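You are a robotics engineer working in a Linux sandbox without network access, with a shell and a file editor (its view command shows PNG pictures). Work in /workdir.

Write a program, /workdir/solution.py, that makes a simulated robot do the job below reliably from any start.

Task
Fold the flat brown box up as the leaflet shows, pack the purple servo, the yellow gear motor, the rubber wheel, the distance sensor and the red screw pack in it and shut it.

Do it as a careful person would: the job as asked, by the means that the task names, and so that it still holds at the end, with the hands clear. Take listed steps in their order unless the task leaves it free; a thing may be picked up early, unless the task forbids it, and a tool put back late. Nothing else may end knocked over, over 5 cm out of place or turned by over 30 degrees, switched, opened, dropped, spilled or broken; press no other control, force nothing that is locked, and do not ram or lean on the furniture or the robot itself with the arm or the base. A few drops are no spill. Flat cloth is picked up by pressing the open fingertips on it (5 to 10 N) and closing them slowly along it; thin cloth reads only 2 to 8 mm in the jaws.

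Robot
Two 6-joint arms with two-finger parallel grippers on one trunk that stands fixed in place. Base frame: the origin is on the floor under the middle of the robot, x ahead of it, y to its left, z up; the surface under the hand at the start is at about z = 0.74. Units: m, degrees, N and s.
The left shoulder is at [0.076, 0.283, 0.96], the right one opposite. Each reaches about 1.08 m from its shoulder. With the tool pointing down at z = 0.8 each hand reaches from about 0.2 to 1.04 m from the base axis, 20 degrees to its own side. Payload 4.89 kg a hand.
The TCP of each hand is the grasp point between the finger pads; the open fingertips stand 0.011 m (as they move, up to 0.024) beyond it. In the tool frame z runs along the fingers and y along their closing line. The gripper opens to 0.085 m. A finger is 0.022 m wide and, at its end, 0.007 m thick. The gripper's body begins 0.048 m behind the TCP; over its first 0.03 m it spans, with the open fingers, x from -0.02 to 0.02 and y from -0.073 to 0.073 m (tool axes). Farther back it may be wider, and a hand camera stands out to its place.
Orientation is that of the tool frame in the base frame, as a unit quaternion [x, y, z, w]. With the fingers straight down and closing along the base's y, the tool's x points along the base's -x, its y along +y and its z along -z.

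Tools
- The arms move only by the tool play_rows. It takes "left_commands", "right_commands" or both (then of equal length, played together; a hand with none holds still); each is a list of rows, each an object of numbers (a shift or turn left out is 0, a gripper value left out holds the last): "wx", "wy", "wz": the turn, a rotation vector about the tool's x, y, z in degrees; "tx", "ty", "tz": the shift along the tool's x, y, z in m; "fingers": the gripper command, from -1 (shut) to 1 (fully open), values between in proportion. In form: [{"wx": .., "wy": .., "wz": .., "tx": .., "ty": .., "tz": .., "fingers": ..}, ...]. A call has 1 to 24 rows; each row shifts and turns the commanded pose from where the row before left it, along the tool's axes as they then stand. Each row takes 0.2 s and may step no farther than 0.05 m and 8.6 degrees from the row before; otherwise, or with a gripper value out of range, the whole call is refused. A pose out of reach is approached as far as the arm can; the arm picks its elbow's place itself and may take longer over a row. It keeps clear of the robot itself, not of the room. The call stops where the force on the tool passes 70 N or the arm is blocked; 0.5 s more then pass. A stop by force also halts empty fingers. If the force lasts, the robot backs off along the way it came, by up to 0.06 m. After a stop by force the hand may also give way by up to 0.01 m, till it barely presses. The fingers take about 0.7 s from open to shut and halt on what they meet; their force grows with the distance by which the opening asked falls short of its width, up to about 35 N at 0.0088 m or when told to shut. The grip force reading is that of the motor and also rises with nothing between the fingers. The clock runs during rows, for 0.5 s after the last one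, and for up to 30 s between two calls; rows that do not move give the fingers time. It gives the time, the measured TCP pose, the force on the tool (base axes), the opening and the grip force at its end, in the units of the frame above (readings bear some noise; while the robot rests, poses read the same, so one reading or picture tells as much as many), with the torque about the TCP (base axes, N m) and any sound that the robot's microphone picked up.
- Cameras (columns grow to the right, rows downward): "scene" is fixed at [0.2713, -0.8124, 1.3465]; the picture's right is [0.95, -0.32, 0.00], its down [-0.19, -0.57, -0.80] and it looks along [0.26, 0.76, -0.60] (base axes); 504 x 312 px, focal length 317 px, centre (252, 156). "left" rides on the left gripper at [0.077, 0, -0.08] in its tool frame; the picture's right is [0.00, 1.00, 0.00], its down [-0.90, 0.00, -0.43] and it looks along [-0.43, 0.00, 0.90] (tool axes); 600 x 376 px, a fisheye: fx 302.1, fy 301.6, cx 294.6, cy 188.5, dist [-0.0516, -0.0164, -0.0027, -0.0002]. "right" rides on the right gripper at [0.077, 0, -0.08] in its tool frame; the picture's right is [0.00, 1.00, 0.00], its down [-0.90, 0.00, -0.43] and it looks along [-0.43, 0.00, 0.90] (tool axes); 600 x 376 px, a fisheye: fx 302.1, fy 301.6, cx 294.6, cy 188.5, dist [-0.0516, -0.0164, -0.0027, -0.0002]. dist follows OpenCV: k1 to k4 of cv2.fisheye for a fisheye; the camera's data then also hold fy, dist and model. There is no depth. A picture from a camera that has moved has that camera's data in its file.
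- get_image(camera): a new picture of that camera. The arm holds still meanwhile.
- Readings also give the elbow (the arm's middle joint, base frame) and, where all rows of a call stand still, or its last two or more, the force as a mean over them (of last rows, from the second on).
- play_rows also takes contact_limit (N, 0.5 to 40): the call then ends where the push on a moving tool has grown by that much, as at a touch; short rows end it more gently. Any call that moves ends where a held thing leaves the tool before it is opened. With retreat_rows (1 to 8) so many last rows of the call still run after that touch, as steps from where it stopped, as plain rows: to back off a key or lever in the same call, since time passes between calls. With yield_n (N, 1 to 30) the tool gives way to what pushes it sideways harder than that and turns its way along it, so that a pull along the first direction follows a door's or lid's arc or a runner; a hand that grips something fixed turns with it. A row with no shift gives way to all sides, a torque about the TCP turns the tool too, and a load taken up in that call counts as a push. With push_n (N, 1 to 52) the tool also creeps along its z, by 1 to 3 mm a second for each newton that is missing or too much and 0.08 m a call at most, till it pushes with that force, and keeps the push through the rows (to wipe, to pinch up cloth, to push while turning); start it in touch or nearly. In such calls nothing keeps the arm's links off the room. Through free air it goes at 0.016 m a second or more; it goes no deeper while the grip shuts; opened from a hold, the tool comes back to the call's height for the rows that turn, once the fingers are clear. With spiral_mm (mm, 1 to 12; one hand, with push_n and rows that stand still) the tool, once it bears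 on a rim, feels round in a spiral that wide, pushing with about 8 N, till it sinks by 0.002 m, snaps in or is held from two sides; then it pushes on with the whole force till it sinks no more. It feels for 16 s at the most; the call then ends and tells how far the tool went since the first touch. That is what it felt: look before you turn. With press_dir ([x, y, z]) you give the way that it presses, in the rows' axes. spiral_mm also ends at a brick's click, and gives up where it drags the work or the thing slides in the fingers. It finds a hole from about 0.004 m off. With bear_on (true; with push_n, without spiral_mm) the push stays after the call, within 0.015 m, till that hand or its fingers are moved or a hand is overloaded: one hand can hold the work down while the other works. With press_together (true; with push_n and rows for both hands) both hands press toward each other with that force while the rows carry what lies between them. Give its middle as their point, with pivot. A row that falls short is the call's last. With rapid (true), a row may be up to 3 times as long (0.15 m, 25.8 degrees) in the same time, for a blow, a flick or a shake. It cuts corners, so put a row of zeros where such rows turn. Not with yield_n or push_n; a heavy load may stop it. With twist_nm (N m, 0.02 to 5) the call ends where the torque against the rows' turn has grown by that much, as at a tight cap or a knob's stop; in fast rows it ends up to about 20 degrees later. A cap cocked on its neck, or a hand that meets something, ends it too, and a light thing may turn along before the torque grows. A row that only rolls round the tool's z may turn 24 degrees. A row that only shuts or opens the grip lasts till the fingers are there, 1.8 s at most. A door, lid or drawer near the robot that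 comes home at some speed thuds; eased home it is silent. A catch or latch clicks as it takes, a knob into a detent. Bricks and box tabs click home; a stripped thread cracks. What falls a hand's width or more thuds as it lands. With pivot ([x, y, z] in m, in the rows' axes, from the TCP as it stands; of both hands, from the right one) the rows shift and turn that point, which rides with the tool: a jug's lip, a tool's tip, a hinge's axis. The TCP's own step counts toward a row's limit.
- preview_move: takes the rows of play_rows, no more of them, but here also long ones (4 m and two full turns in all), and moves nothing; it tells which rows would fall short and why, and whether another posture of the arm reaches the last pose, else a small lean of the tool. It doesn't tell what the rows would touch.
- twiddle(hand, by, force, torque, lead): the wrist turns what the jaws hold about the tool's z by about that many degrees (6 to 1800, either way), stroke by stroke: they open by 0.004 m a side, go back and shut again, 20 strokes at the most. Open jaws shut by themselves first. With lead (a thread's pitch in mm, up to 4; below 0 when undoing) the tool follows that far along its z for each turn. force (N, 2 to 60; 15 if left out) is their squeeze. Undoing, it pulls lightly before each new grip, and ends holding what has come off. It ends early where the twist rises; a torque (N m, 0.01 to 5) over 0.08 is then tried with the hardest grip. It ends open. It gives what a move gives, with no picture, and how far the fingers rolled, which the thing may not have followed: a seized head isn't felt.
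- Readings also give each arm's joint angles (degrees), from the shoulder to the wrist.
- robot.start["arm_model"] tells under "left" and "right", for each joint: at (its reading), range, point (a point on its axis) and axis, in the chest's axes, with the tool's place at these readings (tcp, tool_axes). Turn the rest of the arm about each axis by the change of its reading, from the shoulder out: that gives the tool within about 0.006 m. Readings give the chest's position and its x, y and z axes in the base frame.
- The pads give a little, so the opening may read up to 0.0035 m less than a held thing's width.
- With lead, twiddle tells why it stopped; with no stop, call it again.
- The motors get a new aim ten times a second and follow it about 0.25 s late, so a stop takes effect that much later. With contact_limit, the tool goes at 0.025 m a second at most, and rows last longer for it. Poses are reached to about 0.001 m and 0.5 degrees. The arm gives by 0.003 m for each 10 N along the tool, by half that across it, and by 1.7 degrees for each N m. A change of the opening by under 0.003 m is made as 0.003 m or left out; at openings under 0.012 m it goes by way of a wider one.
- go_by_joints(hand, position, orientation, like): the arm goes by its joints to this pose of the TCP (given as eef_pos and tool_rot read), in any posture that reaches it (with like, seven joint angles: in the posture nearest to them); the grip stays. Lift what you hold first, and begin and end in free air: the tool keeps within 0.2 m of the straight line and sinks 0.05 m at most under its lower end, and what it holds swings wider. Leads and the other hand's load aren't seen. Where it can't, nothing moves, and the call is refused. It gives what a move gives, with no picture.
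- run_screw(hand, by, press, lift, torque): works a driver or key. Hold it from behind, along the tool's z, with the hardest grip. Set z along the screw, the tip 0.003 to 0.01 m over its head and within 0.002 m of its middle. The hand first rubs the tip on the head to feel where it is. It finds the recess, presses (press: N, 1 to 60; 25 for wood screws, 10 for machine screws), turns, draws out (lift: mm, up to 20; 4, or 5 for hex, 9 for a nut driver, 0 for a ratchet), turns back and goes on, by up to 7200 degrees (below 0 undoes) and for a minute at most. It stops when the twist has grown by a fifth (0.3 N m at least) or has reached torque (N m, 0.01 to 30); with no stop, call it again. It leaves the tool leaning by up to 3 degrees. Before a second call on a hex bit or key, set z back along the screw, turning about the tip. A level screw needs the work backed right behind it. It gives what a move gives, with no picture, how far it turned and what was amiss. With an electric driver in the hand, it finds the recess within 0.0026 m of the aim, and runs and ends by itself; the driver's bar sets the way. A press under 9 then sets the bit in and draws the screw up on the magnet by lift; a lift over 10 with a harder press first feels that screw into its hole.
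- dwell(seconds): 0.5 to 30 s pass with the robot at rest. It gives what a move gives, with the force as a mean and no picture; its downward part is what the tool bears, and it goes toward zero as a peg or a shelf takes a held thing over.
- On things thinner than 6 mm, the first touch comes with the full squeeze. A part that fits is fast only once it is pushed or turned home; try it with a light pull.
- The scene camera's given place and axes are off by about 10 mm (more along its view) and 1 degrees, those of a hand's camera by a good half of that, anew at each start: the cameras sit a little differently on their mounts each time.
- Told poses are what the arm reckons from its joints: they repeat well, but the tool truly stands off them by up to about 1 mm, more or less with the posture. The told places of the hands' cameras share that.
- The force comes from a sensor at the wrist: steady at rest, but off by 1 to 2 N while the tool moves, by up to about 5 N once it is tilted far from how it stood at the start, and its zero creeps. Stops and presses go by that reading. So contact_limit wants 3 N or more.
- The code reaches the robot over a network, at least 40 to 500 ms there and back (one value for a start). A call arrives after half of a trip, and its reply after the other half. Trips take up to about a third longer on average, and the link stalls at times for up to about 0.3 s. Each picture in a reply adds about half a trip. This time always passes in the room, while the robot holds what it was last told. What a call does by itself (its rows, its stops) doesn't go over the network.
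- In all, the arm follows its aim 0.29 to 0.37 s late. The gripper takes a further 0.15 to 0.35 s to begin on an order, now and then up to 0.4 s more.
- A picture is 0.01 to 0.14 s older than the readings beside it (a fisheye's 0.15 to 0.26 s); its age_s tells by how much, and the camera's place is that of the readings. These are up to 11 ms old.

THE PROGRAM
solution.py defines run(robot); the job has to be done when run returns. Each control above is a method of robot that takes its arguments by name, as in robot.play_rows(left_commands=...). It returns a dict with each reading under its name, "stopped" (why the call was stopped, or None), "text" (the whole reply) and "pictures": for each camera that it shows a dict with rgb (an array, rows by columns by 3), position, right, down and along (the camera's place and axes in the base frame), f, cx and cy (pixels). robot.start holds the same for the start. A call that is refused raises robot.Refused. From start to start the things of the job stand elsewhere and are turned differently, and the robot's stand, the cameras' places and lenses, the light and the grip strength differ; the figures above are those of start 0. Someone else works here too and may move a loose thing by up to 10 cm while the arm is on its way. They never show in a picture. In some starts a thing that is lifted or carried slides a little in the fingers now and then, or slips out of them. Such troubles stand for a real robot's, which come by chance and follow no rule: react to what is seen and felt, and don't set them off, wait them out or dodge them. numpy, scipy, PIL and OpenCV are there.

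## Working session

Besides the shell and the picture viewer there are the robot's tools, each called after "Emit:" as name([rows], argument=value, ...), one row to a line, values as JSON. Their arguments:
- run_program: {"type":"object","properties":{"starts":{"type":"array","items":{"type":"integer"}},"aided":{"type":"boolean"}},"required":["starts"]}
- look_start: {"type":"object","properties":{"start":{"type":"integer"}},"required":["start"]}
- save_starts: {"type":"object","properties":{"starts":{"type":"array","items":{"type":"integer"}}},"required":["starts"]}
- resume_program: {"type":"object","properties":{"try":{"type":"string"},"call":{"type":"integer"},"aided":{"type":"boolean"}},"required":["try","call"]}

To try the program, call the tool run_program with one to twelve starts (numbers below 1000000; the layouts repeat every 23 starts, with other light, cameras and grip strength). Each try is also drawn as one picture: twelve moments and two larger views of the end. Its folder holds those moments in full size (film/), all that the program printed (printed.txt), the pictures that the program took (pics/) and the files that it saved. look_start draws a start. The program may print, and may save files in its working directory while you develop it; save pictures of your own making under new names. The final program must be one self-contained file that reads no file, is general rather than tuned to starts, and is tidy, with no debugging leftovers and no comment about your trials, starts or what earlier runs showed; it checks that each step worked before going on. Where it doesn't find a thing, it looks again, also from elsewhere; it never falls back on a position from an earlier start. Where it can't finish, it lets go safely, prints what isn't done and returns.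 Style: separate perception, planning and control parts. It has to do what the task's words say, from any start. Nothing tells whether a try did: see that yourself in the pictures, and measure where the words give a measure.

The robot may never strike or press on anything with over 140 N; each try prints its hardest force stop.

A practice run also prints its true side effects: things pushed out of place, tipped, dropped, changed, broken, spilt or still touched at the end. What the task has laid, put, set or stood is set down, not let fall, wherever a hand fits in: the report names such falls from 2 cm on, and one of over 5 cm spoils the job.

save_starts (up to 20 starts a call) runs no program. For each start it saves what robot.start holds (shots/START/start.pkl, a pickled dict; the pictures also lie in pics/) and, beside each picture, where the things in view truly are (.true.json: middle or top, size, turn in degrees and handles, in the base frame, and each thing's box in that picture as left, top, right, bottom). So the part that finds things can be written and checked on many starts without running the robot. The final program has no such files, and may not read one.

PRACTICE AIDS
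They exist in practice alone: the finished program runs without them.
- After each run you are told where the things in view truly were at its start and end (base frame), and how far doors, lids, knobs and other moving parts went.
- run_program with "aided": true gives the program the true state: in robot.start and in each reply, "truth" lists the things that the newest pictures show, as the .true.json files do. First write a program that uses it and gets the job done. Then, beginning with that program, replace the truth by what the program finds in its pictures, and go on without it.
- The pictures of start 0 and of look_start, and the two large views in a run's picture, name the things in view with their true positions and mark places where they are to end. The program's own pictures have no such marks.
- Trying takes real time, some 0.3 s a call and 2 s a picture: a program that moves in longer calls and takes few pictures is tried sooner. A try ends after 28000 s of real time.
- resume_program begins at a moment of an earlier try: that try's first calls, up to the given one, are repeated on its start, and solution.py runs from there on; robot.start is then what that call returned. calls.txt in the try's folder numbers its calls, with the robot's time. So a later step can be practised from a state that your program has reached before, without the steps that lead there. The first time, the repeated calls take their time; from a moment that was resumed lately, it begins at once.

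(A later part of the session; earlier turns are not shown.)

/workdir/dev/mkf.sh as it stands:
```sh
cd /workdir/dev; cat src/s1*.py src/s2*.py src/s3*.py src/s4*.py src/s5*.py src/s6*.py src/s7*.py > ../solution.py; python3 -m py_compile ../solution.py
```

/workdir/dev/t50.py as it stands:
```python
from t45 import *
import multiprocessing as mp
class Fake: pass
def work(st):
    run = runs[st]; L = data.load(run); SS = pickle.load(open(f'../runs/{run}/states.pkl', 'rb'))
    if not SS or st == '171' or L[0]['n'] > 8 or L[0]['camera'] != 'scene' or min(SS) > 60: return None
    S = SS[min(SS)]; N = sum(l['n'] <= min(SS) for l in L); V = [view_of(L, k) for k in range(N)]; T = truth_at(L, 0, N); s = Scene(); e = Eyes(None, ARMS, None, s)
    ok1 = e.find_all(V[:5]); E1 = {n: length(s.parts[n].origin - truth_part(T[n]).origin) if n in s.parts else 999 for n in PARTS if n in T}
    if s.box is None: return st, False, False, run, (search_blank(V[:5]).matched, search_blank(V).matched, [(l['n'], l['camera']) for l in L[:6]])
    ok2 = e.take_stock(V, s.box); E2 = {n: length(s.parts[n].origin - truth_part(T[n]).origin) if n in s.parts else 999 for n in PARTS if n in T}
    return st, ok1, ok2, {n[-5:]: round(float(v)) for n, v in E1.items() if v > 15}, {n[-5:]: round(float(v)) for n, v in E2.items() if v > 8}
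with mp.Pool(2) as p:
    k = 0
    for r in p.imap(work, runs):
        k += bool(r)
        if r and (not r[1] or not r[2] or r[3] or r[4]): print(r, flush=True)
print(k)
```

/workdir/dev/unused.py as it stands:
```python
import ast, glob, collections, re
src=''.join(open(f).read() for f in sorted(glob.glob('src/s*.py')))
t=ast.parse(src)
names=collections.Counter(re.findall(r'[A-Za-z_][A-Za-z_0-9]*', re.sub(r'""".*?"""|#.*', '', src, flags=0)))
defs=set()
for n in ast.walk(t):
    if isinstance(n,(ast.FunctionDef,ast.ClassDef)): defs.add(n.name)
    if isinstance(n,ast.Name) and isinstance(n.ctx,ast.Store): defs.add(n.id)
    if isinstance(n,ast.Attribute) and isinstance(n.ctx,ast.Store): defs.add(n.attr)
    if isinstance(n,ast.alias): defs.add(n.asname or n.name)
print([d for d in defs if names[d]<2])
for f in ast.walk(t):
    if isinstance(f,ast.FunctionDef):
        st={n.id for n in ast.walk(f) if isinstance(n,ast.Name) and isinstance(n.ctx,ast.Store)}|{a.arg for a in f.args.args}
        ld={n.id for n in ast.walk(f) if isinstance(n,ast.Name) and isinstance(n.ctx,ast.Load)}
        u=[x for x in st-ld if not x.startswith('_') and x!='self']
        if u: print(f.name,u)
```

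```bash
cd /workdir/dev; export OMP_NUM_THREADS=1; cp -r src src_v13; python3 unused.py; awk 'length>120{print FILENAME":"FNR}' src/*.py; wc -l src/*.py; sh mkf.sh; cp ../solution.py final_v13.py; python3 -c "import ast;ast.parse(open('../solution.py').read())"; python3 t42.py 080,081 | tail -40
```

```text
[]
  276 src/s1_geometry.py
  120 src/s2_arm.py
  486 src/s3_perception.py
  243 src/s4_strokes.py
  231 src/s5_planner.py
  162 src/s6_control.py
  381 src/s7_job.py
 1899 total
81
080_start349 446 l new [1, 18] old [-2, 22] true [0, 19] False
080_start349 595 shut new [91, 92] old [95, 91] true [90, 92] False
080_start351 797 shut new [95, 91] old [91, 92] true [90, 92] False
080_start353 478 l new [0, 0] old [0, 0] true [0, 0] True
080_start355 459 l new [1, 3] old [1, 3] true [-5, 12] True
080_start355 479 l new [1, 10] old [5, 5] true [5, 5] True
080_start355 499 l new [2, 13] old [5, 9] true [3, 12] False
080_start355 521 bw new [7, 14] old [6, 15] true [4, 18] True
080_start356 490 bw new [1, 23] old [3, 20] true [-99, 25] True
080_start357 528 bw new [1, 16] old [1, 16] true [-99, 18] True
080_start359 470 l new [0, 0] old [0, 0] true [0, 0] True
081_start347 470 l new [0, 2] old [1, 0] true [0, 3] True
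081_start358 533 l new [0, 0] old [0, 0] true [-6, 8] True
081_start358 573 bw new [0, 18] old [0, 18] true [-1, 20] True
081_start360 563 bw new [0, 22] old [0, 22] true [0, 22] True
081_start361 531 bw new [3, 21] old [3, 21] true [0, 26] True
081_start362 498 l new [0, 0] old [0, 0] true [0, 0] True
081_start362 540 bw new [6, 24] old [6, 24] true [3, 28] True
081_start363 557 bw new [2, 27] old [5, 23] true [-99, 25] True
081_start365 740 shut new [95, 91] old [95, 91] true [90, 90] False
081_start366 504 l new [0, 0] old [0, 0] true [-9, 12] True
081_start366 544 bw new [2, 15] old [1, 16] true [1, 17] True
081_start367 504 l new [-1, 18] old [118, 7] true [0, 17] True
081_start368 519 l new [0, 0] old [0, 0] true [-9, 12] True
```

```bash
cd /workdir/dev; export OMP_NUM_THREADS=1; timeout 560 python3 t50.py 2>&1 | tail -80
```

```text
('364', False, False, '083_start364', (np.int64(179), np.int64(354), [(1, 'scene'), (2, 'left'), (3, 'right'), (6, 'scene'), (7, 'left'), (8, 'right')]))
65
```

Emit:
run_program(starts=[370,371,372,373,374,375,376,377,378,379,380,381])

```text
start 370: the program ran to its end; ended at 1273 s after 589 calls; force stops 0; side effects: none; picture: runs/089_start370/film.png
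truly, at the start (base frame, m): flat brown box middle [0.632, -0.138, 0.741], turned -123.0 degrees; purple servo middle [0.573, 0.095, 0.75], turned 143.0 degrees; flat brown box inside top [0.634, -0.139, 0.743], turned -123.0 degrees; yellow gear motor middle [0.389, -0.02, 0.749], turned 55.0 degrees; rubber wheel middle [0.444, 0.041, 0.749], turned -108.0 degrees; distance sensor middle [0.752, 0.115, 0.749], turned 61.0 degrees; red screw pack middle [0.625, 0.193, 0.749], turned -120.0 degrees; flat brown box right side middle [0.57, -0.233, 0.741], turned to -0.0 degrees (shut 90.0, open 0.0); flat brown box left front ear middle [0.6, 0.018, 0.741], turned to -0.0 degrees (shut 90.0, open 0.0); flat brown box right back ear middle [0.664, -0.295, 0.741], turned to 0.0 degrees (shut 90.0, open 0.0); flat brown box right front ear middle [0.476, -0.171, 0.741], turned to -0.0 degrees (shut 90.0, open 0.0); flat brown box back wall middle [0.727, -0.201, 0.741], turned to -0.0 degrees (shut 90.0, open 0.0); flat brown box front wall middle [0.538, -0.076, 0.741], turned to -0.0 degrees (shut 90.0, open 0.0); flat brown box wall top middle [0.513, -0.059, 0.741], turned to -0.0 degrees (shut 90.0, open 0.0); flat brown box inner wall middle [0.488, -0.043, 0.741], turned to -0.0 degrees (shut 90.0, open 0.0); flat brown box left side middle [0.694, -0.044, 0.741], turned to -0.0 degrees (shut 90.0, open 0.0)
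truly, at the end (base frame, m): door lever middle [0.644, 0.589, 1.021], turned to -0.0 degrees (shut 0.0, open 40.0); door middle [0.44, 0.793, 0.999], turned to 0.0 degrees (shut 0.0, open 100.0)
truly, parts that move: flat brown box right side turns from 90 (shut) to 0 (open) degrees: -0 at the start, -0 to 160.6 on the way, 89.6 at the end; flat brown box left front ear turns from 90 (shut) to 0 (open) degrees: -0 at the start, -47.7 to 144 on the way, 89.6 at the end; flat brown box right back ear turns from 90 (shut) to 0 (open) degrees: 0 at the start, -74.8 to 171.1 on the way, 89.6 at the end; flat brown box right front ear turns from 90 (shut) to 0 (open) degrees: -0 at the start, -74.9 to 144.1 on the way, 89.6 at the end; flat brown box back wall turns from 90 (shut) to 0 (open) degrees: -0 at the start, -0.2 to 90.5 on the way, 89.8 at the end; flat brown box front wall turns from 90 (shut) to 0 (open) degrees: -0 at the start, -0 to 90.3 on the way, 89.5 at the end; flat brown box wall top turns from 90 (shut) to 0 (open) degrees: -0 at the start, -0 to 130.7 on the way, 85.8 at the end; flat brown box inner wall turns from 90 (shut) to 0 (open) degrees: -0 at the start, -0 to 108.8 on the way, 93.4 at the end
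The box is folded, packed and shut.

start 371: the program ran to its end; ended at 1156 s after 565 calls; force stops 0; side effects: none; picture: runs/089_start371/film.png
truly, at the start (base frame, m): flat brown box middle [0.437, -0.19, 0.741], turned 160.0 degrees; purple servo middle [0.299, 0.079, 0.75], turned -141.0 degrees; flat brown box inside top [0.437, -0.191, 0.743], turned 160.0 degrees; yellow gear motor middle [0.526, 0.159, 0.749], turned 7.0 degrees; rubber wheel middle [0.384, 0.111, 0.749], turned -125.0 degrees; distance sensor middle [0.684, -0.036, 0.749], turned -44.0 degrees; red screw pack middle [0.616, 0.077, 0.749], turned -167.0 degrees; flat brown box left side middle [0.544, -0.228, 0.741], turned to -0.0 degrees (shut 90.0, open 0.0); flat brown box left back ear middle [0.505, -0.334, 0.741], turned to 0.0 degrees (shut 90.0, open 0.0); flat brown box left front ear middle [0.582, -0.123, 0.741], turned to -0.0 degrees (shut 90.0, open 0.0); door lever middle [0.972, 0.361, 1.021], turned to -0.0 degrees (shut 0.0, open 40.0); flat brown box back wall middle [0.399, -0.296, 0.741], turned to -0.0 degrees (shut 90.0, open 0.0); flat brown box front wall middle [0.476, -0.083, 0.741], turned to -0.0 degrees (shut 90.0, open 0.0); box leaflet middle [0.786, -0.393, 0.873], turned -94.0 degrees; flat brown box wall top middle [0.486, -0.055, 0.741], turned to -0.0 degrees (shut 90.0, open 0.0); flat brown box left lid wing middle [0.457, -0.436, 0.741], turned to 0.0 degrees (shut 90.0, open 0.0)
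truly, at the end (base frame, m): 
truly, parts that move: flat brown box left side turns from 90 (shut) to 0 (open) degrees: -0 at the start, -0 to 150.7 on the way, 89.5 at the end; flat brown box left back ear turns from 90 (shut) to 0 (open) degrees: 0 at the start, -38 to 169.9 on the way, 90 at the end; flat brown box left front ear turns from 90 (shut) to 0 (open) degrees: -0 at the start, -38.1 to 143 on the way, 89.6 at the end; door lever turns from 0 (shut) to 40 (open) degrees: -0 at the start, -0 to -0 on the way, -0 at the end; flat brown box back wall turns from 90 (shut) to 0 (open) degrees: -0 at the start, -0.2 to 90.5 on the way, 90.2 at the end; flat brown box front wall turns from 90 (shut) to 0 (open) degrees: -0 at the start, -0 to 90.1 on the way, 89.5 at the end; flat brown box wall top turns from 90 (shut) to 0 (open) degrees: -0 at the start, -0 to 127.8 on the way, 82.6 at the end; flat brown box left lid wing turns from 90 (shut) to 0 (open) degrees: 0 at the start, 0 to 172 on the way, 90.7 at the end
The box is folded, packed and shut.

start 372: the program ran to its end; ended at 1200 s after 607 calls; force stops 0; side effects: none; picture: runs/089_start372/film.png
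truly, at the start (base frame, m): flat brown box middle [0.739, -0.155, 0.741], turned 168.0 degrees; purple servo middle [0.604, 0.093, 0.75], turned -44.0 degrees; flat brown box inside top [0.738, -0.157, 0.743], turned 168.0 degrees; yellow gear motor middle [0.983, -0.015, 0.749], turned 12.0 degrees; rubber wheel middle [0.709, 0.099, 0.749], turned -69.0 degrees; distance sensor middle [0.938, -0.116, 0.749], turned -22.0 degrees; red screw pack middle [0.782, 0.117, 0.749], turned -59.0 degrees; flat brown box back wall middle [0.714, -0.266, 0.741], turned to -0.0 degrees (shut 90.0, open 0.0); flat brown box lid middle [0.691, -0.371, 0.741], turned to 0.0 degrees (shut 90.0, open 0.0); flat brown box right back ear middle [0.604, -0.241, 0.741], turned to 0.0 degrees (shut 90.0, open 0.0); flat brown box right lid wing middle [0.59, -0.352, 0.741], turned to 0.0 degrees (shut 90.0, open 0.0); flat brown box left back ear middle [0.825, -0.289, 0.741], turned to 0.0 degrees (shut 90.0, open 0.0); flat brown box left lid wing middle [0.791, -0.396, 0.741], turned to 0.0 degrees (shut 90.0, open 0.0); flat brown box right side middle [0.628, -0.131, 0.741], turned to -0.0 degrees (shut 90.0, open 0.0); flat brown box lid flap middle [0.669, -0.472, 0.741], turned to 0.0 degrees (shut 90.0, open 0.0); flat brown box left side middle [0.849, -0.179, 0.741], turned to -0.0 degrees (shut 90.0, open 0.0)
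truly, at the end (base frame, m): flat brown box middle [0.71, -0.121, 0.741], turned 173.0 degrees; purple servo middle [0.746, -0.163, 0.753], turned 84.0 degrees; flat brown box inside top [0.71, -0.122, 0.743], turned 173.0 degrees; yellow gear motor middle [0.76, -0.092, 0.752], turned -96.0 degrees; rubber wheel middle [0.678, -0.154, 0.752], turned 122.0 degrees; distance sensor middle [0.71, -0.11, 0.752], turned 83.0 degrees; red screw pack middle [0.67, -0.076, 0.752], turned 174.0 degrees; flat brown box lid flap middle [0.675, -0.424, 0.775], turned to 79.0 degrees (shut 90.0, open 0.0); flat brown box right lid wing middle [0.603, -0.333, 0.768], turned to 90.7 degrees (shut 90.0, open 0.0)
truly, parts that move: flat brown box back wall turns from 90 (shut) to 0 (open) degrees: -0 at the start, -0.2 to 89.7 on the way, 0 at the end; flat brown box lid turns from 90 (shut) to 0 (open) degrees: 0 at the start, -0.2 to 51.2 on the way, 4 at the end; flat brown box right back ear turns from 90 (shut) to 0 (open) degrees: 0 at the start, -71.3 to 168.1 on the way, 86.8 at the end; flat brown box right lid wing turns from 90 (shut) to 0 (open) degrees: 0 at the start, 0 to 172 on the way, 90.7 at the end; flat brown box left back ear turns from 90 (shut) to 0 (open) degrees: 0 at the start, -37.1 to 170.6 on the way, 88 at the end; flat brown box left lid wing turns from 90 (shut) to 0 (open) degrees: 0 at the start, 0 to 172 on the way, 91.5 at the end; flat brown box right side turns from 90 (shut) to 0 (open) degrees: -0 at the start, -0 to 160.3 on the way, 88.8 at the end; flat brown box lid flap turns from 90 (shut) to 0 (open) degrees: 0 at the start, 0 to 120 on the way, 79 at the end
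Not done, as the right hand is blocked: shut the lid

start 373: the program ran to its end; ended at 1133 s after 521 calls; force stops 0; side effects: none; picture: runs/089_start373/film.png
truly, at the start (base frame, m): flat brown box middle [0.46, -0.107, 0.741], turned 175.0 degrees; purple servo middle [0.454, 0.155, 0.75], turned 118.0 degrees; flat brown box inside top [0.46, -0.108, 0.743], turned 175.0 degrees; yellow gear motor middle [0.686, 0.105, 0.749], turned 116.0 degrees; rubber wheel middle [0.651, -0.064, 0.749], turned 118.0 degrees; distance sensor middle [0.569, 0.145, 0.749], turned -106.0 degrees; red screw pack middle [0.767, 0.035, 0.749], turned 118.0 degrees; flat brown box left back ear middle [0.562, -0.229, 0.741], turned to 0.0 degrees (shut 90.0, open 0.0); flat brown box left lid wing middle [0.541, -0.34, 0.741], turned to 0.0 degrees (shut 90.0, open 0.0); box leaflet middle [0.829, -0.309, 0.873], turned -95.0 degrees; flat brown box left side middle [0.573, -0.117, 0.741], turned to -0.0 degrees (shut 90.0, open 0.0); flat brown box back wall middle [0.45, -0.219, 0.741], turned to -0.0 degrees (shut 90.0, open 0.0); flat brown box inner wall middle [0.477, 0.065, 0.741], turned to -0.0 degrees (shut 90.0, open 0.0); flat brown box lid middle [0.439, -0.327, 0.741], turned to 0.0 degrees (shut 90.0, open 0.0); flat brown box wall top middle [0.474, 0.036, 0.741], turned to -0.0 degrees (shut 90.0, open 0.0); flat brown box front wall middle [0.471, 0.006, 0.741], turned to -0.0 degrees (shut 90.0, open 0.0)
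truly, at the end (base frame, m): flat brown box middle [0.455, -0.077, 0.741], turned 177.0 degrees
truly, parts that move: flat brown box left back ear turns from 90 (shut) to 0 (open) degrees: 0 at the start, -47.8 to 169.6 on the way, 89.8 at the end; flat brown box left lid wing turns from 90 (shut) to 0 (open) degrees: 0 at the start, 0 to 172 on the way, 91.1 at the end; flat brown box left side turns from 90 (shut) to 0 (open) degrees: -0 at the start, -0 to 153.2 on the way, 89.4 at the end; flat brown box back wall turns from 90 (shut) to 0 (open) degrees: -0 at the start, -0.2 to 90.5 on the way, 90.3 at the end; flat brown box inner wall turns from 90 (shut) to 0 (open) degrees: -0 at the start, -0 to 107.3 on the way, 97.7 at the end; flat brown box lid turns from 90 (shut) to 0 (open) degrees: 0 at the start, -0.2 to 91.4 on the way, 91.4 at the end; flat brown box wall top turns from 90 (shut) to 0 (open) degrees: -0 at the start, -0 to 129.7 on the way, 81.4 at the end; flat brown box front wall turns from 90 (shut) to 0 (open) degrees: -0 at the start, -0 to 91.4 on the way, 89.5 at the end
The box is folded, packed and shut.

start 374: the program ran to its end; ended at 1147 s after 570 calls; force stops 0; side effects: none; picture: runs/089_start374/film.png
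truly, at the start (base frame, m): flat brown box middle [0.364, -0.032, 0.741], turned 175.0 degrees; purple servo middle [0.323, 0.213, 0.75], turned 119.0 degrees; flat brown box inside top [0.364, -0.033, 0.743], turned 175.0 degrees; yellow gear motor middle [0.414, 0.222, 0.749], turned -1.0 degrees; rubber wheel middle [0.62, 0.165, 0.749], turned -113.0 degrees; distance sensor middle [0.545, 0.166, 0.749], turned -15.0 degrees; red screw pack middle [0.615, -0.037, 0.749], turned -104.0 degrees; flat brown box left back ear middle [0.467, -0.154, 0.741], turned to 0.0 degrees (shut 90.0, open 0.0); flat brown box left side middle [0.477, -0.042, 0.741], turned to -0.0 degrees (shut 90.0, open 0.0); flat brown box left lid wing middle [0.446, -0.265, 0.741], turned to 0.0 degrees (shut 90.0, open 0.0); box leaflet middle [0.805, -0.186, 0.873], turned -91.0 degrees; flat brown box back wall middle [0.354, -0.144, 0.741], turned to -0.0 degrees (shut 90.0, open 0.0); flat brown box lid middle [0.344, -0.252, 0.741], turned to 0.0 degrees (shut 90.0, open 0.0); flat brown box left front ear middle [0.487, 0.07, 0.741], turned to -0.0 degrees (shut 90.0, open 0.0); door lever middle [0.972, 0.461, 1.021], turned to -0.0 degrees (shut 0.0, open 40.0); flat brown box lid flap middle [0.335, -0.355, 0.741], turned to 0.0 degrees (shut 90.0, open 0.0)
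truly, at the end (base frame, m): 
truly, parts that move: flat brown box left back ear turns from 90 (shut) to 0 (open) degrees: 0 at the start, -43.9 to 168.7 on the way, 90 at the end; flat brown box left side turns from 90 (shut) to 0 (open) degrees: -0 at the start, -0 to 152.5 on the way, 89.3 at the end; flat brown box left lid wing turns from 90 (shut) to 0 (open) degrees: 0 at the start, 0 to 172 on the way, 91.3 at the end; flat brown box back wall turns from 90 (shut) to 0 (open) degrees: -0 at the start, -0.2 to 90.5 on the way, 89.9 at the end; flat brown box lid turns from 90 (shut) to 0 (open) degrees: 0 at the start, -0.4 to 90.8 on the way, 90.8 at the end; flat brown box left front ear turns from 90 (shut) to 0 (open) degrees: -0 at the start, -44 to 142.7 on the way, 89.6 at the end; door lever turns from 0 (shut) to 40 (open) degrees: -0 at the start, -0 to -0 on the way, -0 at the end; flat brown box lid flap turns from 90 (shut) to 0 (open) degrees: 0 at the start, 0 to 135.4 on the way, 89.4 at the end
The box is folded, packed and shut.

start 375: the program ran to its end; ended at 1093 s after 547 calls; force stops 0; side effects: none; picture: runs/089_start375/film.png
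truly, at the start (base frame, m): flat brown box middle [0.494, -0.219, 0.741], turned 171.0 degrees; purple servo middle [0.347, 0.114, 0.75], turned 153.0 degrees; flat brown box inside top [0.493, -0.22, 0.743], turned 171.0 degrees; yellow gear motor middle [0.431, 0.072, 0.749], turned -85.0 degrees; rubber wheel middle [0.577, 0.1, 0.749], turned 137.0 degrees; distance sensor middle [0.662, 0.107, 0.749], turned 122.0 degrees; red screw pack middle [0.68, -0.009, 0.749], turned -166.0 degrees; flat brown box left side middle [0.605, -0.236, 0.741], turned to -0.0 degrees (shut 90.0, open 0.0); flat brown box left back ear middle [0.588, -0.347, 0.741], turned to 0.0 degrees (shut 90.0, open 0.0); box leaflet middle [0.828, -0.413, 0.873], turned -81.0 degrees; flat brown box back wall middle [0.476, -0.331, 0.741], turned to -0.0 degrees (shut 90.0, open 0.0); flat brown box left front ear middle [0.622, -0.124, 0.741], turned to -0.0 degrees (shut 90.0, open 0.0); flat brown box left lid wing middle [0.561, -0.456, 0.741], turned to 0.0 degrees (shut 90.0, open 0.0); flat brown box front wall middle [0.511, -0.107, 0.741], turned to -0.0 degrees (shut 90.0, open 0.0); flat brown box inner wall middle [0.52, -0.048, 0.741], turned to -0.0 degrees (shut 90.0, open 0.0); flat brown box wall top middle [0.515, -0.077, 0.741], turned to -0.0 degrees (shut 90.0, open 0.0)
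truly, at the end (base frame, m): 
truly, parts that move: flat brown box left side turns from 90 (shut) to 0 (open) degrees: -0 at the start, -0 to 152 on the way, 89.4 at the end; flat brown box left back ear turns from 90 (shut) to 0 (open) degrees: 0 at the start, -42.9 to 169.5 on the way, 90 at the end; flat brown box back wall turns from 90 (shut) to 0 (open) degrees: -0 at the start, -0.2 to 90.5 on the way, 90.3 at the end; flat brown box left front ear turns from 90 (shut) to 0 (open) degrees: -0 at the start, -42.9 to 144.9 on the way, 89.6 at the end; flat brown box left lid wing turns from 90 (shut) to 0 (open) degrees: 0 at the start, 0 to 172 on the way, 91.1 at the end; flat brown box front wall turns from 90 (shut) to 0 (open) degrees: -0 at the start, -0 to 90 on the way, 89.5 at the end; flat brown box inner wall turns from 90 (shut) to 0 (open) degrees: -0 at the start, -0 to 108.7 on the way, 97.2 at the end; flat brown box wall top turns from 90 (shut) to 0 (open) degrees: -0 at the start, -0 to 128.8 on the way, 81.9 at the end
The box is folded, packed and shut.

start 376: the program ran to its end; ended at 1400 s after 677 calls; force stops 0; side effects: none; picture: runs/089_start376/film.png
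truly, at the start (base frame, m): flat brown box middle [0.44, -0.162, 0.741], turned 157.0 degrees; purple servo middle [0.355, 0.093, 0.75], turned 132.0 degrees; flat brown box inside top [0.439, -0.164, 0.743], turned 157.0 degrees; yellow gear motor middle [0.698, 0.088, 0.749], turned -170.0 degrees; rubber wheel middle [0.478, 0.092, 0.749], turned -9.0 degrees; distance sensor middle [0.553, 0.143, 0.749], turned -68.0 degrees; red screw pack middle [0.684, 0.007, 0.749], turned 21.0 degrees; box leaflet middle [0.713, -0.357, 0.873], turned -98.0 degrees; flat brown box left back ear middle [0.499, -0.31, 0.741], turned to 0.0 degrees (shut 90.0, open 0.0); flat brown box left side middle [0.543, -0.207, 0.741], turned to -0.0 degrees (shut 90.0, open 0.0); flat brown box left lid wing middle [0.444, -0.409, 0.741], turned to 0.0 degrees (shut 90.0, open 0.0); flat brown box left front ear middle [0.588, -0.104, 0.741], turned to -0.0 degrees (shut 90.0, open 0.0); flat brown box back wall middle [0.395, -0.266, 0.741], turned to -0.0 degrees (shut 90.0, open 0.0); flat brown box lid middle [0.352, -0.365, 0.741], turned to 0.0 degrees (shut 90.0, open 0.0); flat brown box front wall middle [0.484, -0.058, 0.741], turned to -0.0 degrees (shut 90.0, open 0.0); flat brown box inner wall middle [0.508, -0.004, 0.741], turned to -0.0 degrees (shut 90.0, open 0.0)
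truly, at the end (base frame, m): 
truly, parts that move: flat brown box left back ear turns from 90 (shut) to 0 (open) degrees: 0 at the start, -44.5 to 167.9 on the way, 89.7 at the end; flat brown box left side turns from 90 (shut) to 0 (open) degrees: -0 at the start, -0 to 152.5 on the way, 89.4 at the end; flat brown box left lid wing turns from 90 (shut) to 0 (open) degrees: 0 at the start, 0 to 172 on the way, 91 at the end; flat brown box left front ear turns from 90 (shut) to 0 (open) degrees: -0 at the start, -44.6 to 145.5 on the way, 89.6 at the end; flat brown box back wall turns from 90 (shut) to 0 (open) degrees: -0 at the start, -0.3 to 90.5 on the way, 90.2 at the end; flat brown box lid turns from 90 (shut) to 0 (open) degrees: 0 at the start, -0.2 to 91.2 on the way, 91.2 at the end; flat brown box front wall turns from 90 (shut) to 0 (open) degrees: -0 at the start, -0 to 90.2 on the way, 89.5 at the end; flat brown box inner wall turns from 90 (shut) to 0 (open) degrees: -0 at the start, -0 to 107.2 on the way, 94.3 at the end
The box is folded, packed and shut.

start 377: the program ran to its end; ended at 1051 s after 550 calls; force stops 0; side effects: none; picture: runs/089_start377/film.png
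truly, at the start (base frame, m): flat brown box middle [0.449, -0.127, 0.741], turned -174.0 degrees; purple servo middle [0.331, 0.21, 0.75], turned -54.0 degrees; flat brown box inside top [0.449, -0.129, 0.743], turned -174.0 degrees; yellow gear motor middle [0.604, 0.076, 0.749], turned 154.0 degrees; rubber wheel middle [0.312, 0.073, 0.749], turned 165.0 degrees; distance sensor middle [0.451, 0.137, 0.749], turned -159.0 degrees; red screw pack middle [0.661, -0.015, 0.749], turned -1.0 degrees; flat brown box left back ear middle [0.572, -0.228, 0.741], turned to 0.0 degrees (shut 90.0, open 0.0); flat brown box left side middle [0.562, -0.116, 0.741], turned to -0.0 degrees (shut 90.0, open 0.0); box leaflet middle [0.729, -0.348, 0.873], turned -86.0 degrees; flat brown box back wall middle [0.46, -0.24, 0.741], turned to -0.0 degrees (shut 90.0, open 0.0); flat brown box left lid wing middle [0.573, -0.341, 0.741], turned to 0.0 degrees (shut 90.0, open 0.0); flat brown box left front ear middle [0.551, -0.004, 0.741], turned to -0.0 degrees (shut 90.0, open 0.0); flat brown box lid middle [0.471, -0.348, 0.741], turned to 0.0 degrees (shut 90.0, open 0.0); flat brown box front wall middle [0.438, -0.015, 0.741], turned to -0.0 degrees (shut 90.0, open 0.0); flat brown box wall top middle [0.435, 0.015, 0.741], turned to -0.0 degrees (shut 90.0, open 0.0)
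truly, at the end (base frame, m): 
truly, parts that move: flat brown box left back ear turns from 90 (shut) to 0 (open) degrees: 0 at the start, -41.3 to 169.4 on the way, 90 at the end; flat brown box left side turns from 90 (shut) to 0 (open) degrees: -0 at the start, -0 to 151.7 on the way, 89.3 at the end; flat brown box back wall turns from 90 (shut) to 0 (open) degrees: -0 at the start, -0.2 to 90.5 on the way, 90.3 at the end; flat brown box left lid wing turns from 90 (shut) to 0 (open) degrees: 0 at the start, 0 to 172 on the way, 90.9 at the end; flat brown box left front ear turns from 90 (shut) to 0 (open) degrees: -0 at the start, -41.4 to 142.8 on the way, 89.6 at the end; flat brown box lid turns from 90 (shut) to 0 (open) degrees: 0 at the start, -0.3 to 90.7 on the way, 90.7 at the end; flat brown box front wall turns from 90 (shut) to 0 (open) degrees: -0 at the start, -0 to 90.3 on the way, 89.5 at the end; flat brown box wall top turns from 90 (shut) to 0 (open) degrees: -0 at the start, -0 to 130.3 on the way, 84.2 at the end
The box is folded, packed and shut.

start 378: the program ran to its end; ended at 1294 s after 558 calls; force stops 0; side effects: none; picture: runs/089_start378/film.png
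truly, at the start (base frame, m): flat brown box middle [0.322, -0.077, 0.741], turned 179.0 degrees; purple servo middle [0.274, 0.184, 0.75], turned 111.0 degrees; flat brown box inside top [0.322, -0.078, 0.743], turned 179.0 degrees; yellow gear motor middle [0.432, 0.153, 0.749], turned 166.0 degrees; rubber wheel middle [0.536, 0.118, 0.749], turned -12.0 degrees; distance sensor middle [0.527, 0.188, 0.749], turned 56.0 degrees; red screw pack middle [0.612, 0.099, 0.749], turned 82.0 degrees; box leaflet middle [0.699, -0.22, 0.873], turned -74.0 degrees; flat brown box left back ear middle [0.434, -0.19, 0.741], turned to 0.0 degrees (shut 90.0, open 0.0); flat brown box left side middle [0.436, -0.078, 0.741], turned to -0.0 degrees (shut 90.0, open 0.0); flat brown box left lid wing middle [0.423, -0.302, 0.741], turned to 0.0 degrees (shut 90.0, open 0.0); flat brown box inner wall middle [0.324, 0.096, 0.741], turned to -0.0 degrees (shut 90.0, open 0.0); flat brown box left front ear middle [0.436, 0.035, 0.741], turned to -0.0 degrees (shut 90.0, open 0.0); flat brown box back wall middle [0.321, -0.19, 0.741], turned to -0.0 degrees (shut 90.0, open 0.0); flat brown box wall top middle [0.324, 0.066, 0.741], turned to -0.0 degrees (shut 90.0, open 0.0); flat brown box lid middle [0.32, -0.298, 0.741], turned to 0.0 degrees (shut 90.0, open 0.0)
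truly, at the end (base frame, m): flat brown box middle [0.409, -0.011, 0.741], turned -178.0 degrees
truly, parts that move: flat brown box left back ear turns from 90 (shut) to 0 (open) degrees: 0 at the start, -47 to 169.2 on the way, 89.8 at the end; flat brown box left side turns from 90 (shut) to 0 (open) degrees: -0 at the start, -0 to 153.3 on the way, 89.4 at the end; flat brown box left lid wing turns from 90 (shut) to 0 (open) degrees: 0 at the start, 0 to 172 on the way, 92.4 at the end; flat brown box inner wall turns from 90 (shut) to 0 (open) degrees: -0 at the start, -0 to 108.2 on the way, 95.6 at the end; flat brown box left front ear turns from 90 (shut) to 0 (open) degrees: -0 at the start, -47 to 142.4 on the way, 89.6 at the end; flat brown box back wall turns from 90 (shut) to 0 (open) degrees: -0 at the start, -0.2 to 90.5 on the way, 90.2 at the end; flat brown box wall top turns from 90 (shut) to 0 (open) degrees: -0 at the start, -0 to 129.1 on the way, 83.5 at the end; flat brown box lid turns from 90 (shut) to 0 (open) degrees: 0 at the start, -0.3 to 91.1 on the way, 91.1 at the end
The box is folded, packed and shut.

start 379: the program ran to its end; ended at 1146 s after 537 calls; force stops 0; side effects: none; picture: runs/089_start379/film.png
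truly, at the start (base frame, m): flat brown box middle [0.4, -0.16, 0.741], turned -178.0 degrees; purple servo middle [0.317, 0.118, 0.75], turned -63.0 degrees; flat brown box inside top [0.4, -0.161, 0.743], turned -178.0 degrees; yellow gear motor middle [0.473, 0.101, 0.749], turned 174.0 degrees; rubber wheel middle [0.602, -0.039, 0.749], turned -151.0 degrees; distance sensor middle [0.46, 0.175, 0.749], turned -20.0 degrees; red screw pack middle [0.62, 0.137, 0.749], turned 42.0 degrees; box leaflet middle [0.708, -0.365, 0.873], turned -76.0 degrees; flat brown box left back ear middle [0.516, -0.268, 0.741], turned to 0.0 degrees (shut 90.0, open 0.0); flat brown box left lid wing middle [0.51, -0.381, 0.741], turned to 0.0 degrees (shut 90.0, open 0.0); flat brown box left side middle [0.513, -0.156, 0.741], turned to -0.0 degrees (shut 90.0, open 0.0); flat brown box back wall middle [0.404, -0.273, 0.741], turned to -0.0 degrees (shut 90.0, open 0.0); flat brown box lid middle [0.407, -0.381, 0.741], turned to 0.0 degrees (shut 90.0, open 0.0); flat brown box left front ear middle [0.509, -0.043, 0.741], turned to -0.0 degrees (shut 90.0, open 0.0); flat brown box lid flap middle [0.41, -0.484, 0.741], turned to 0.0 degrees (shut 90.0, open 0.0); flat brown box right back ear middle [0.291, -0.276, 0.741], turned to 0.0 degrees (shut 90.0, open 0.0)
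truly, at the end (base frame, m): box leaflet middle [0.708, -0.365, 0.873], turned -76.0 degrees
truly, parts that move: flat brown box left back ear turns from 90 (shut) to 0 (open) degrees: 0 at the start, -39.9 to 171.1 on the way, 89.8 at the end; flat brown box left lid wing turns from 90 (shut) to 0 (open) degrees: 0 at the start, 0 to 172 on the way, 91 at the end; flat brown box left side turns from 90 (shut) to 0 (open) degrees: -0 at the start, -0 to 151.2 on the way, 89.2 at the end; flat brown box back wall turns from 90 (shut) to 0 (open) degrees: -0 at the start, -0.2 to 90.5 on the way, 90.2 at the end; flat brown box lid turns from 90 (shut) to 0 (open) degrees: 0 at the start, -0.7 to 90 on the way, 90 at the end; flat brown box left front ear turns from 90 (shut) to 0 (open) degrees: -0 at the start, -40 to 143.1 on the way, 89.6 at the end; flat brown box lid flap turns from 90 (shut) to 0 (open) degrees: 0 at the start, 0 to 134.8 on the way, 90.2 at the end; flat brown box right back ear turns from 90 (shut) to 0 (open) degrees: 0 at the start, -69.1 to 169.5 on the way, 89.8 at the end
The box is folded, packed and shut.

start 380: the program ran to its end; ended at 1172 s after 554 calls; force stops 0; side effects: none; picture: runs/089_start380/film.png
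truly, at the start (base frame, m): flat brown box middle [0.438, -0.157, 0.741], turned 165.0 degrees; purple servo middle [0.497, 0.144, 0.75], turned -21.0 degrees; flat brown box inside top [0.437, -0.158, 0.743], turned 165.0 degrees; yellow gear motor middle [0.709, -0.033, 0.749], turned 47.0 degrees; rubber wheel middle [0.599, 0.062, 0.749], turned 18.0 degrees; distance sensor middle [0.617, 0.17, 0.749], turned -25.0 degrees; red screw pack middle [0.691, 0.053, 0.749], turned -166.0 degrees; flat brown box left side middle [0.547, -0.185, 0.741], turned to -0.0 degrees (shut 90.0, open 0.0); flat brown box left back ear middle [0.519, -0.294, 0.741], turned to 0.0 degrees (shut 90.0, open 0.0); flat brown box left front ear middle [0.575, -0.076, 0.741], turned to -0.0 degrees (shut 90.0, open 0.0); flat brown box back wall middle [0.409, -0.266, 0.741], turned to -0.0 degrees (shut 90.0, open 0.0); flat brown box front wall middle [0.466, -0.047, 0.741], turned to -0.0 degrees (shut 90.0, open 0.0); flat brown box wall top middle [0.474, -0.018, 0.741], turned to -0.0 degrees (shut 90.0, open 0.0); flat brown box inner wall middle [0.481, 0.01, 0.741], turned to -0.0 degrees (shut 90.0, open 0.0); flat brown box right side middle [0.328, -0.128, 0.741], turned to -0.0 degrees (shut 90.0, open 0.0); flat brown box left lid wing middle [0.48, -0.4, 0.741], turned to 0.0 degrees (shut 90.0, open 0.0)
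truly, at the end (base frame, m): 
truly, parts that move: flat brown box left side turns from 90 (shut) to 0 (open) degrees: -0 at the start, -0 to 151.2 on the way, 89.2 at the end; flat brown box left back ear turns from 90 (shut) to 0 (open) degrees: 0 at the start, -39.9 to 169.3 on the way, 89.8 at the end; flat brown box left front ear turns from 90 (shut) to 0 (open) degrees: -0 at the start, -39.9 to 143.3 on the way, 89.6 at the end; flat brown box back wall turns from 90 (shut) to 0 (open) degrees: -0 at the start, -0.2 to 90.5 on the way, 90.3 at the end; flat brown box front wall turns from 90 (shut) to 0 (open) degrees: -0 at the start, -0 to 90 on the way, 89.5 at the end; flat brown box wall top turns from 90 (shut) to 0 (open) degrees: -0 at the start, -0 to 130.2 on the way, 83.4 at the end; flat brown box inner wall turns from 90 (shut) to 0 (open) degrees: -0 at the start, -0 to 108.5 on the way, 95.8 at the end; flat brown box right side turns from 90 (shut) to 0 (open) degrees: -0 at the start, -0 to 160.6 on the way, 89.2 at the end
The box is folded, packed and shut.

start 381: the program ran to its end; ended at 1051 s after 538 calls; force stops 0; side effects: none; picture: runs/089_start381/film.png
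truly, at the start (base frame, m): flat brown box middle [0.47, -0.079, 0.741], turned 175.0 degrees; purple servo middle [0.475, 0.191, 0.75], turned 64.0 degrees; flat brown box inside top [0.47, -0.081, 0.743], turned 175.0 degrees; yellow gear motor middle [0.332, 0.11, 0.749], turned -148.0 degrees; rubber wheel middle [0.554, 0.172, 0.749], turned -102.0 degrees; distance sensor middle [0.689, 0.067, 0.749], turned -23.0 degrees; red screw pack middle [0.647, 0.138, 0.749], turned -177.0 degrees; door lever middle [0.922, 0.461, 1.021], turned to -0.0 degrees (shut 0.0, open 40.0); box leaflet middle [0.742, -0.321, 0.873], turned -90.0 degrees; flat brown box left back ear middle [0.572, -0.202, 0.741], turned to 0.0 degrees (shut 90.0, open 0.0); flat brown box left side middle [0.583, -0.09, 0.741], turned to -0.0 degrees (shut 90.0, open 0.0); flat brown box back wall middle [0.46, -0.192, 0.741], turned to -0.0 degrees (shut 90.0, open 0.0); flat brown box left lid wing middle [0.551, -0.312, 0.741], turned to 0.0 degrees (shut 90.0, open 0.0); flat brown box left front ear middle [0.593, 0.023, 0.741], turned to -0.0 degrees (shut 90.0, open 0.0); flat brown box lid middle [0.45, -0.299, 0.741], turned to 0.0 degrees (shut 90.0, open 0.0); flat brown box front wall middle [0.481, 0.034, 0.741], turned to -0.0 degrees (shut 90.0, open 0.0)
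truly, at the end (base frame, m): flat brown box middle [0.458, -0.057, 0.741], turned 176.0 degrees
truly, parts that move: door lever turns from 0 (shut) to 40 (open) degrees: -0 at the start, -0 to -0 on the way, -0 at the end; flat brown box left back ear turns from 90 (shut) to 0 (open) degrees: 0 at the start, -35.8 to 169.3 on the way, 90 at the end; flat brown box left side turns from 90 (shut) to 0 (open) degrees: -0 at the start, -0 to 150.1 on the way, 89.3 at the end; flat brown box back wall turns from 90 (shut) to 0 (open) degrees: -0 at the start, -0.2 to 90.5 on the way, 90.3 at the end; flat brown box left lid wing turns from 90 (shut) to 0 (open) degrees: 0 at the start, 0 to 172 on the way, 91.2 at the end; flat brown box left front ear turns from 90 (shut) to 0 (open) degrees: -0 at the start, -35.9 to 142.5 on the way, 89.6 at the end; flat brown box lid turns from 90 (shut) to 0 (open) degrees: 0 at the start, -0.2 to 91 on the way, 91 at the end; flat brown box front wall turns from 90 (shut) to 0 (open) degrees: -0 at the start, -0 to 90.7 on the way, 89.5 at the end
The box is folded, packed and shut.
```

View /workdir/runs/089_start372/film.png

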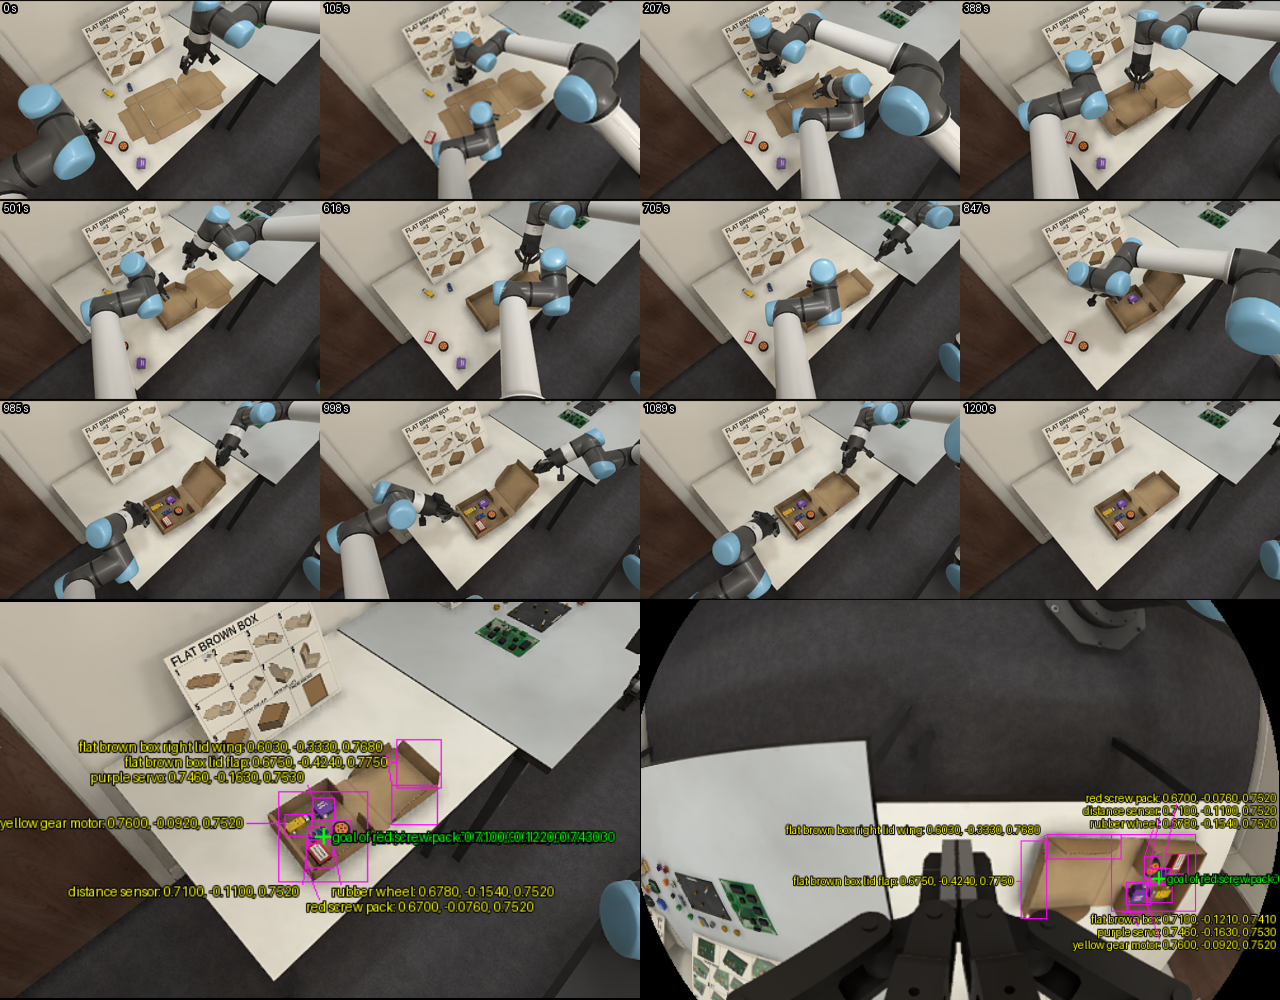

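```bash
cd /workdir/runs/089_start372; ls; cat printed.txt; tail -70 calls.txt | cut -c1-260; ls pics | tail -20
```

```text
calls.txt
film
film.png
pics
printed.txt
solution.py
Not done, as the right hand is blocked: shut the lid
538 1023.1 s get_image
539 1025.0 s play_rows
540 1026.6 s play_rows
541 1028.5 s play_rows
542 1030.1 s play_rows
543 1032.2 s play_rows
544 1039.9 s play_rows
545 1044.8 s play_rows
546 1050.5 s play_rows
547 1050.6 s get_image
548 1050.7 s get_image
549 1050.9 s get_image
550 1052.3 s play_rows
551 1055.9 s play_rows
552 1057.6 s play_rows
553 1059.2 s play_rows
554 1061.6 s play_rows
555 1066.0 s play_rows
556 1067.7 s play_rows
557 1069.5 s play_rows
558 1071.8 s play_rows
559 1074.4 s play_rows
560 1074.7 s get_image
561 1074.8 s get_image
562 1074.9 s get_image
563 1085.6 s play_rows
564 1088.6 s play_rows
565 1088.6 s get_image
566 1088.8 s get_image
567 1088.9 s get_image
568 1091.9 s play_rows
569 1093.5 s play_rows
570 1095.4 s play_rows
571 1097.0 s play_rows
572 1098.7 s play_rows
573 1104.0 s play_rows
574 1108.4 s play_rows
575 1108.5 s get_image
576 1113.5 s play_rows
577 1116.2 s play_rows
578 1116.3 s get_image
579 1116.5 s get_image
580 1118.5 s play_rows
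581 1120.4 s play_rows
582 1120.5 s get_image
583 1120.6 s get_image
584 1154.8 s play_rows
585 1158.2 s play_rows
586 1158.2 s get_image
587 1158.4 s get_image
588 1158.5 s get_image
589 1160.4 s play_rows
590 1162.0 s play_rows
591 1163.9 s play_rows
592 1165.5 s play_rows
593 1167.2 s play_rows
594 1172.4 s play_rows
595 1173.5 s play_rows
596 1178.0 s play_rows
597 1178.0 s get_image
598 1183.5 s play_rows
599 1186.3 s play_rows
600 1186.4 s get_image
601 1186.5 s get_image
602 1188.5 s play_rows
603 1190.5 s play_rows
604 1190.6 s get_image
605 1190.7 s get_image
606 1197.3 s play_rows
607 1200.0 s play_rows
619_left.json
619_left.png
620_right.json
620_right.png
623_scene.json
623_scene.png
624_left.json
624_left.png
625_right.json
625_right.png
634_scene.json
634_scene.png
637_left.json
637_left.png
638_right.json
638_right.png
641_left.json
641_left.png
642_right.json
642_right.png
```

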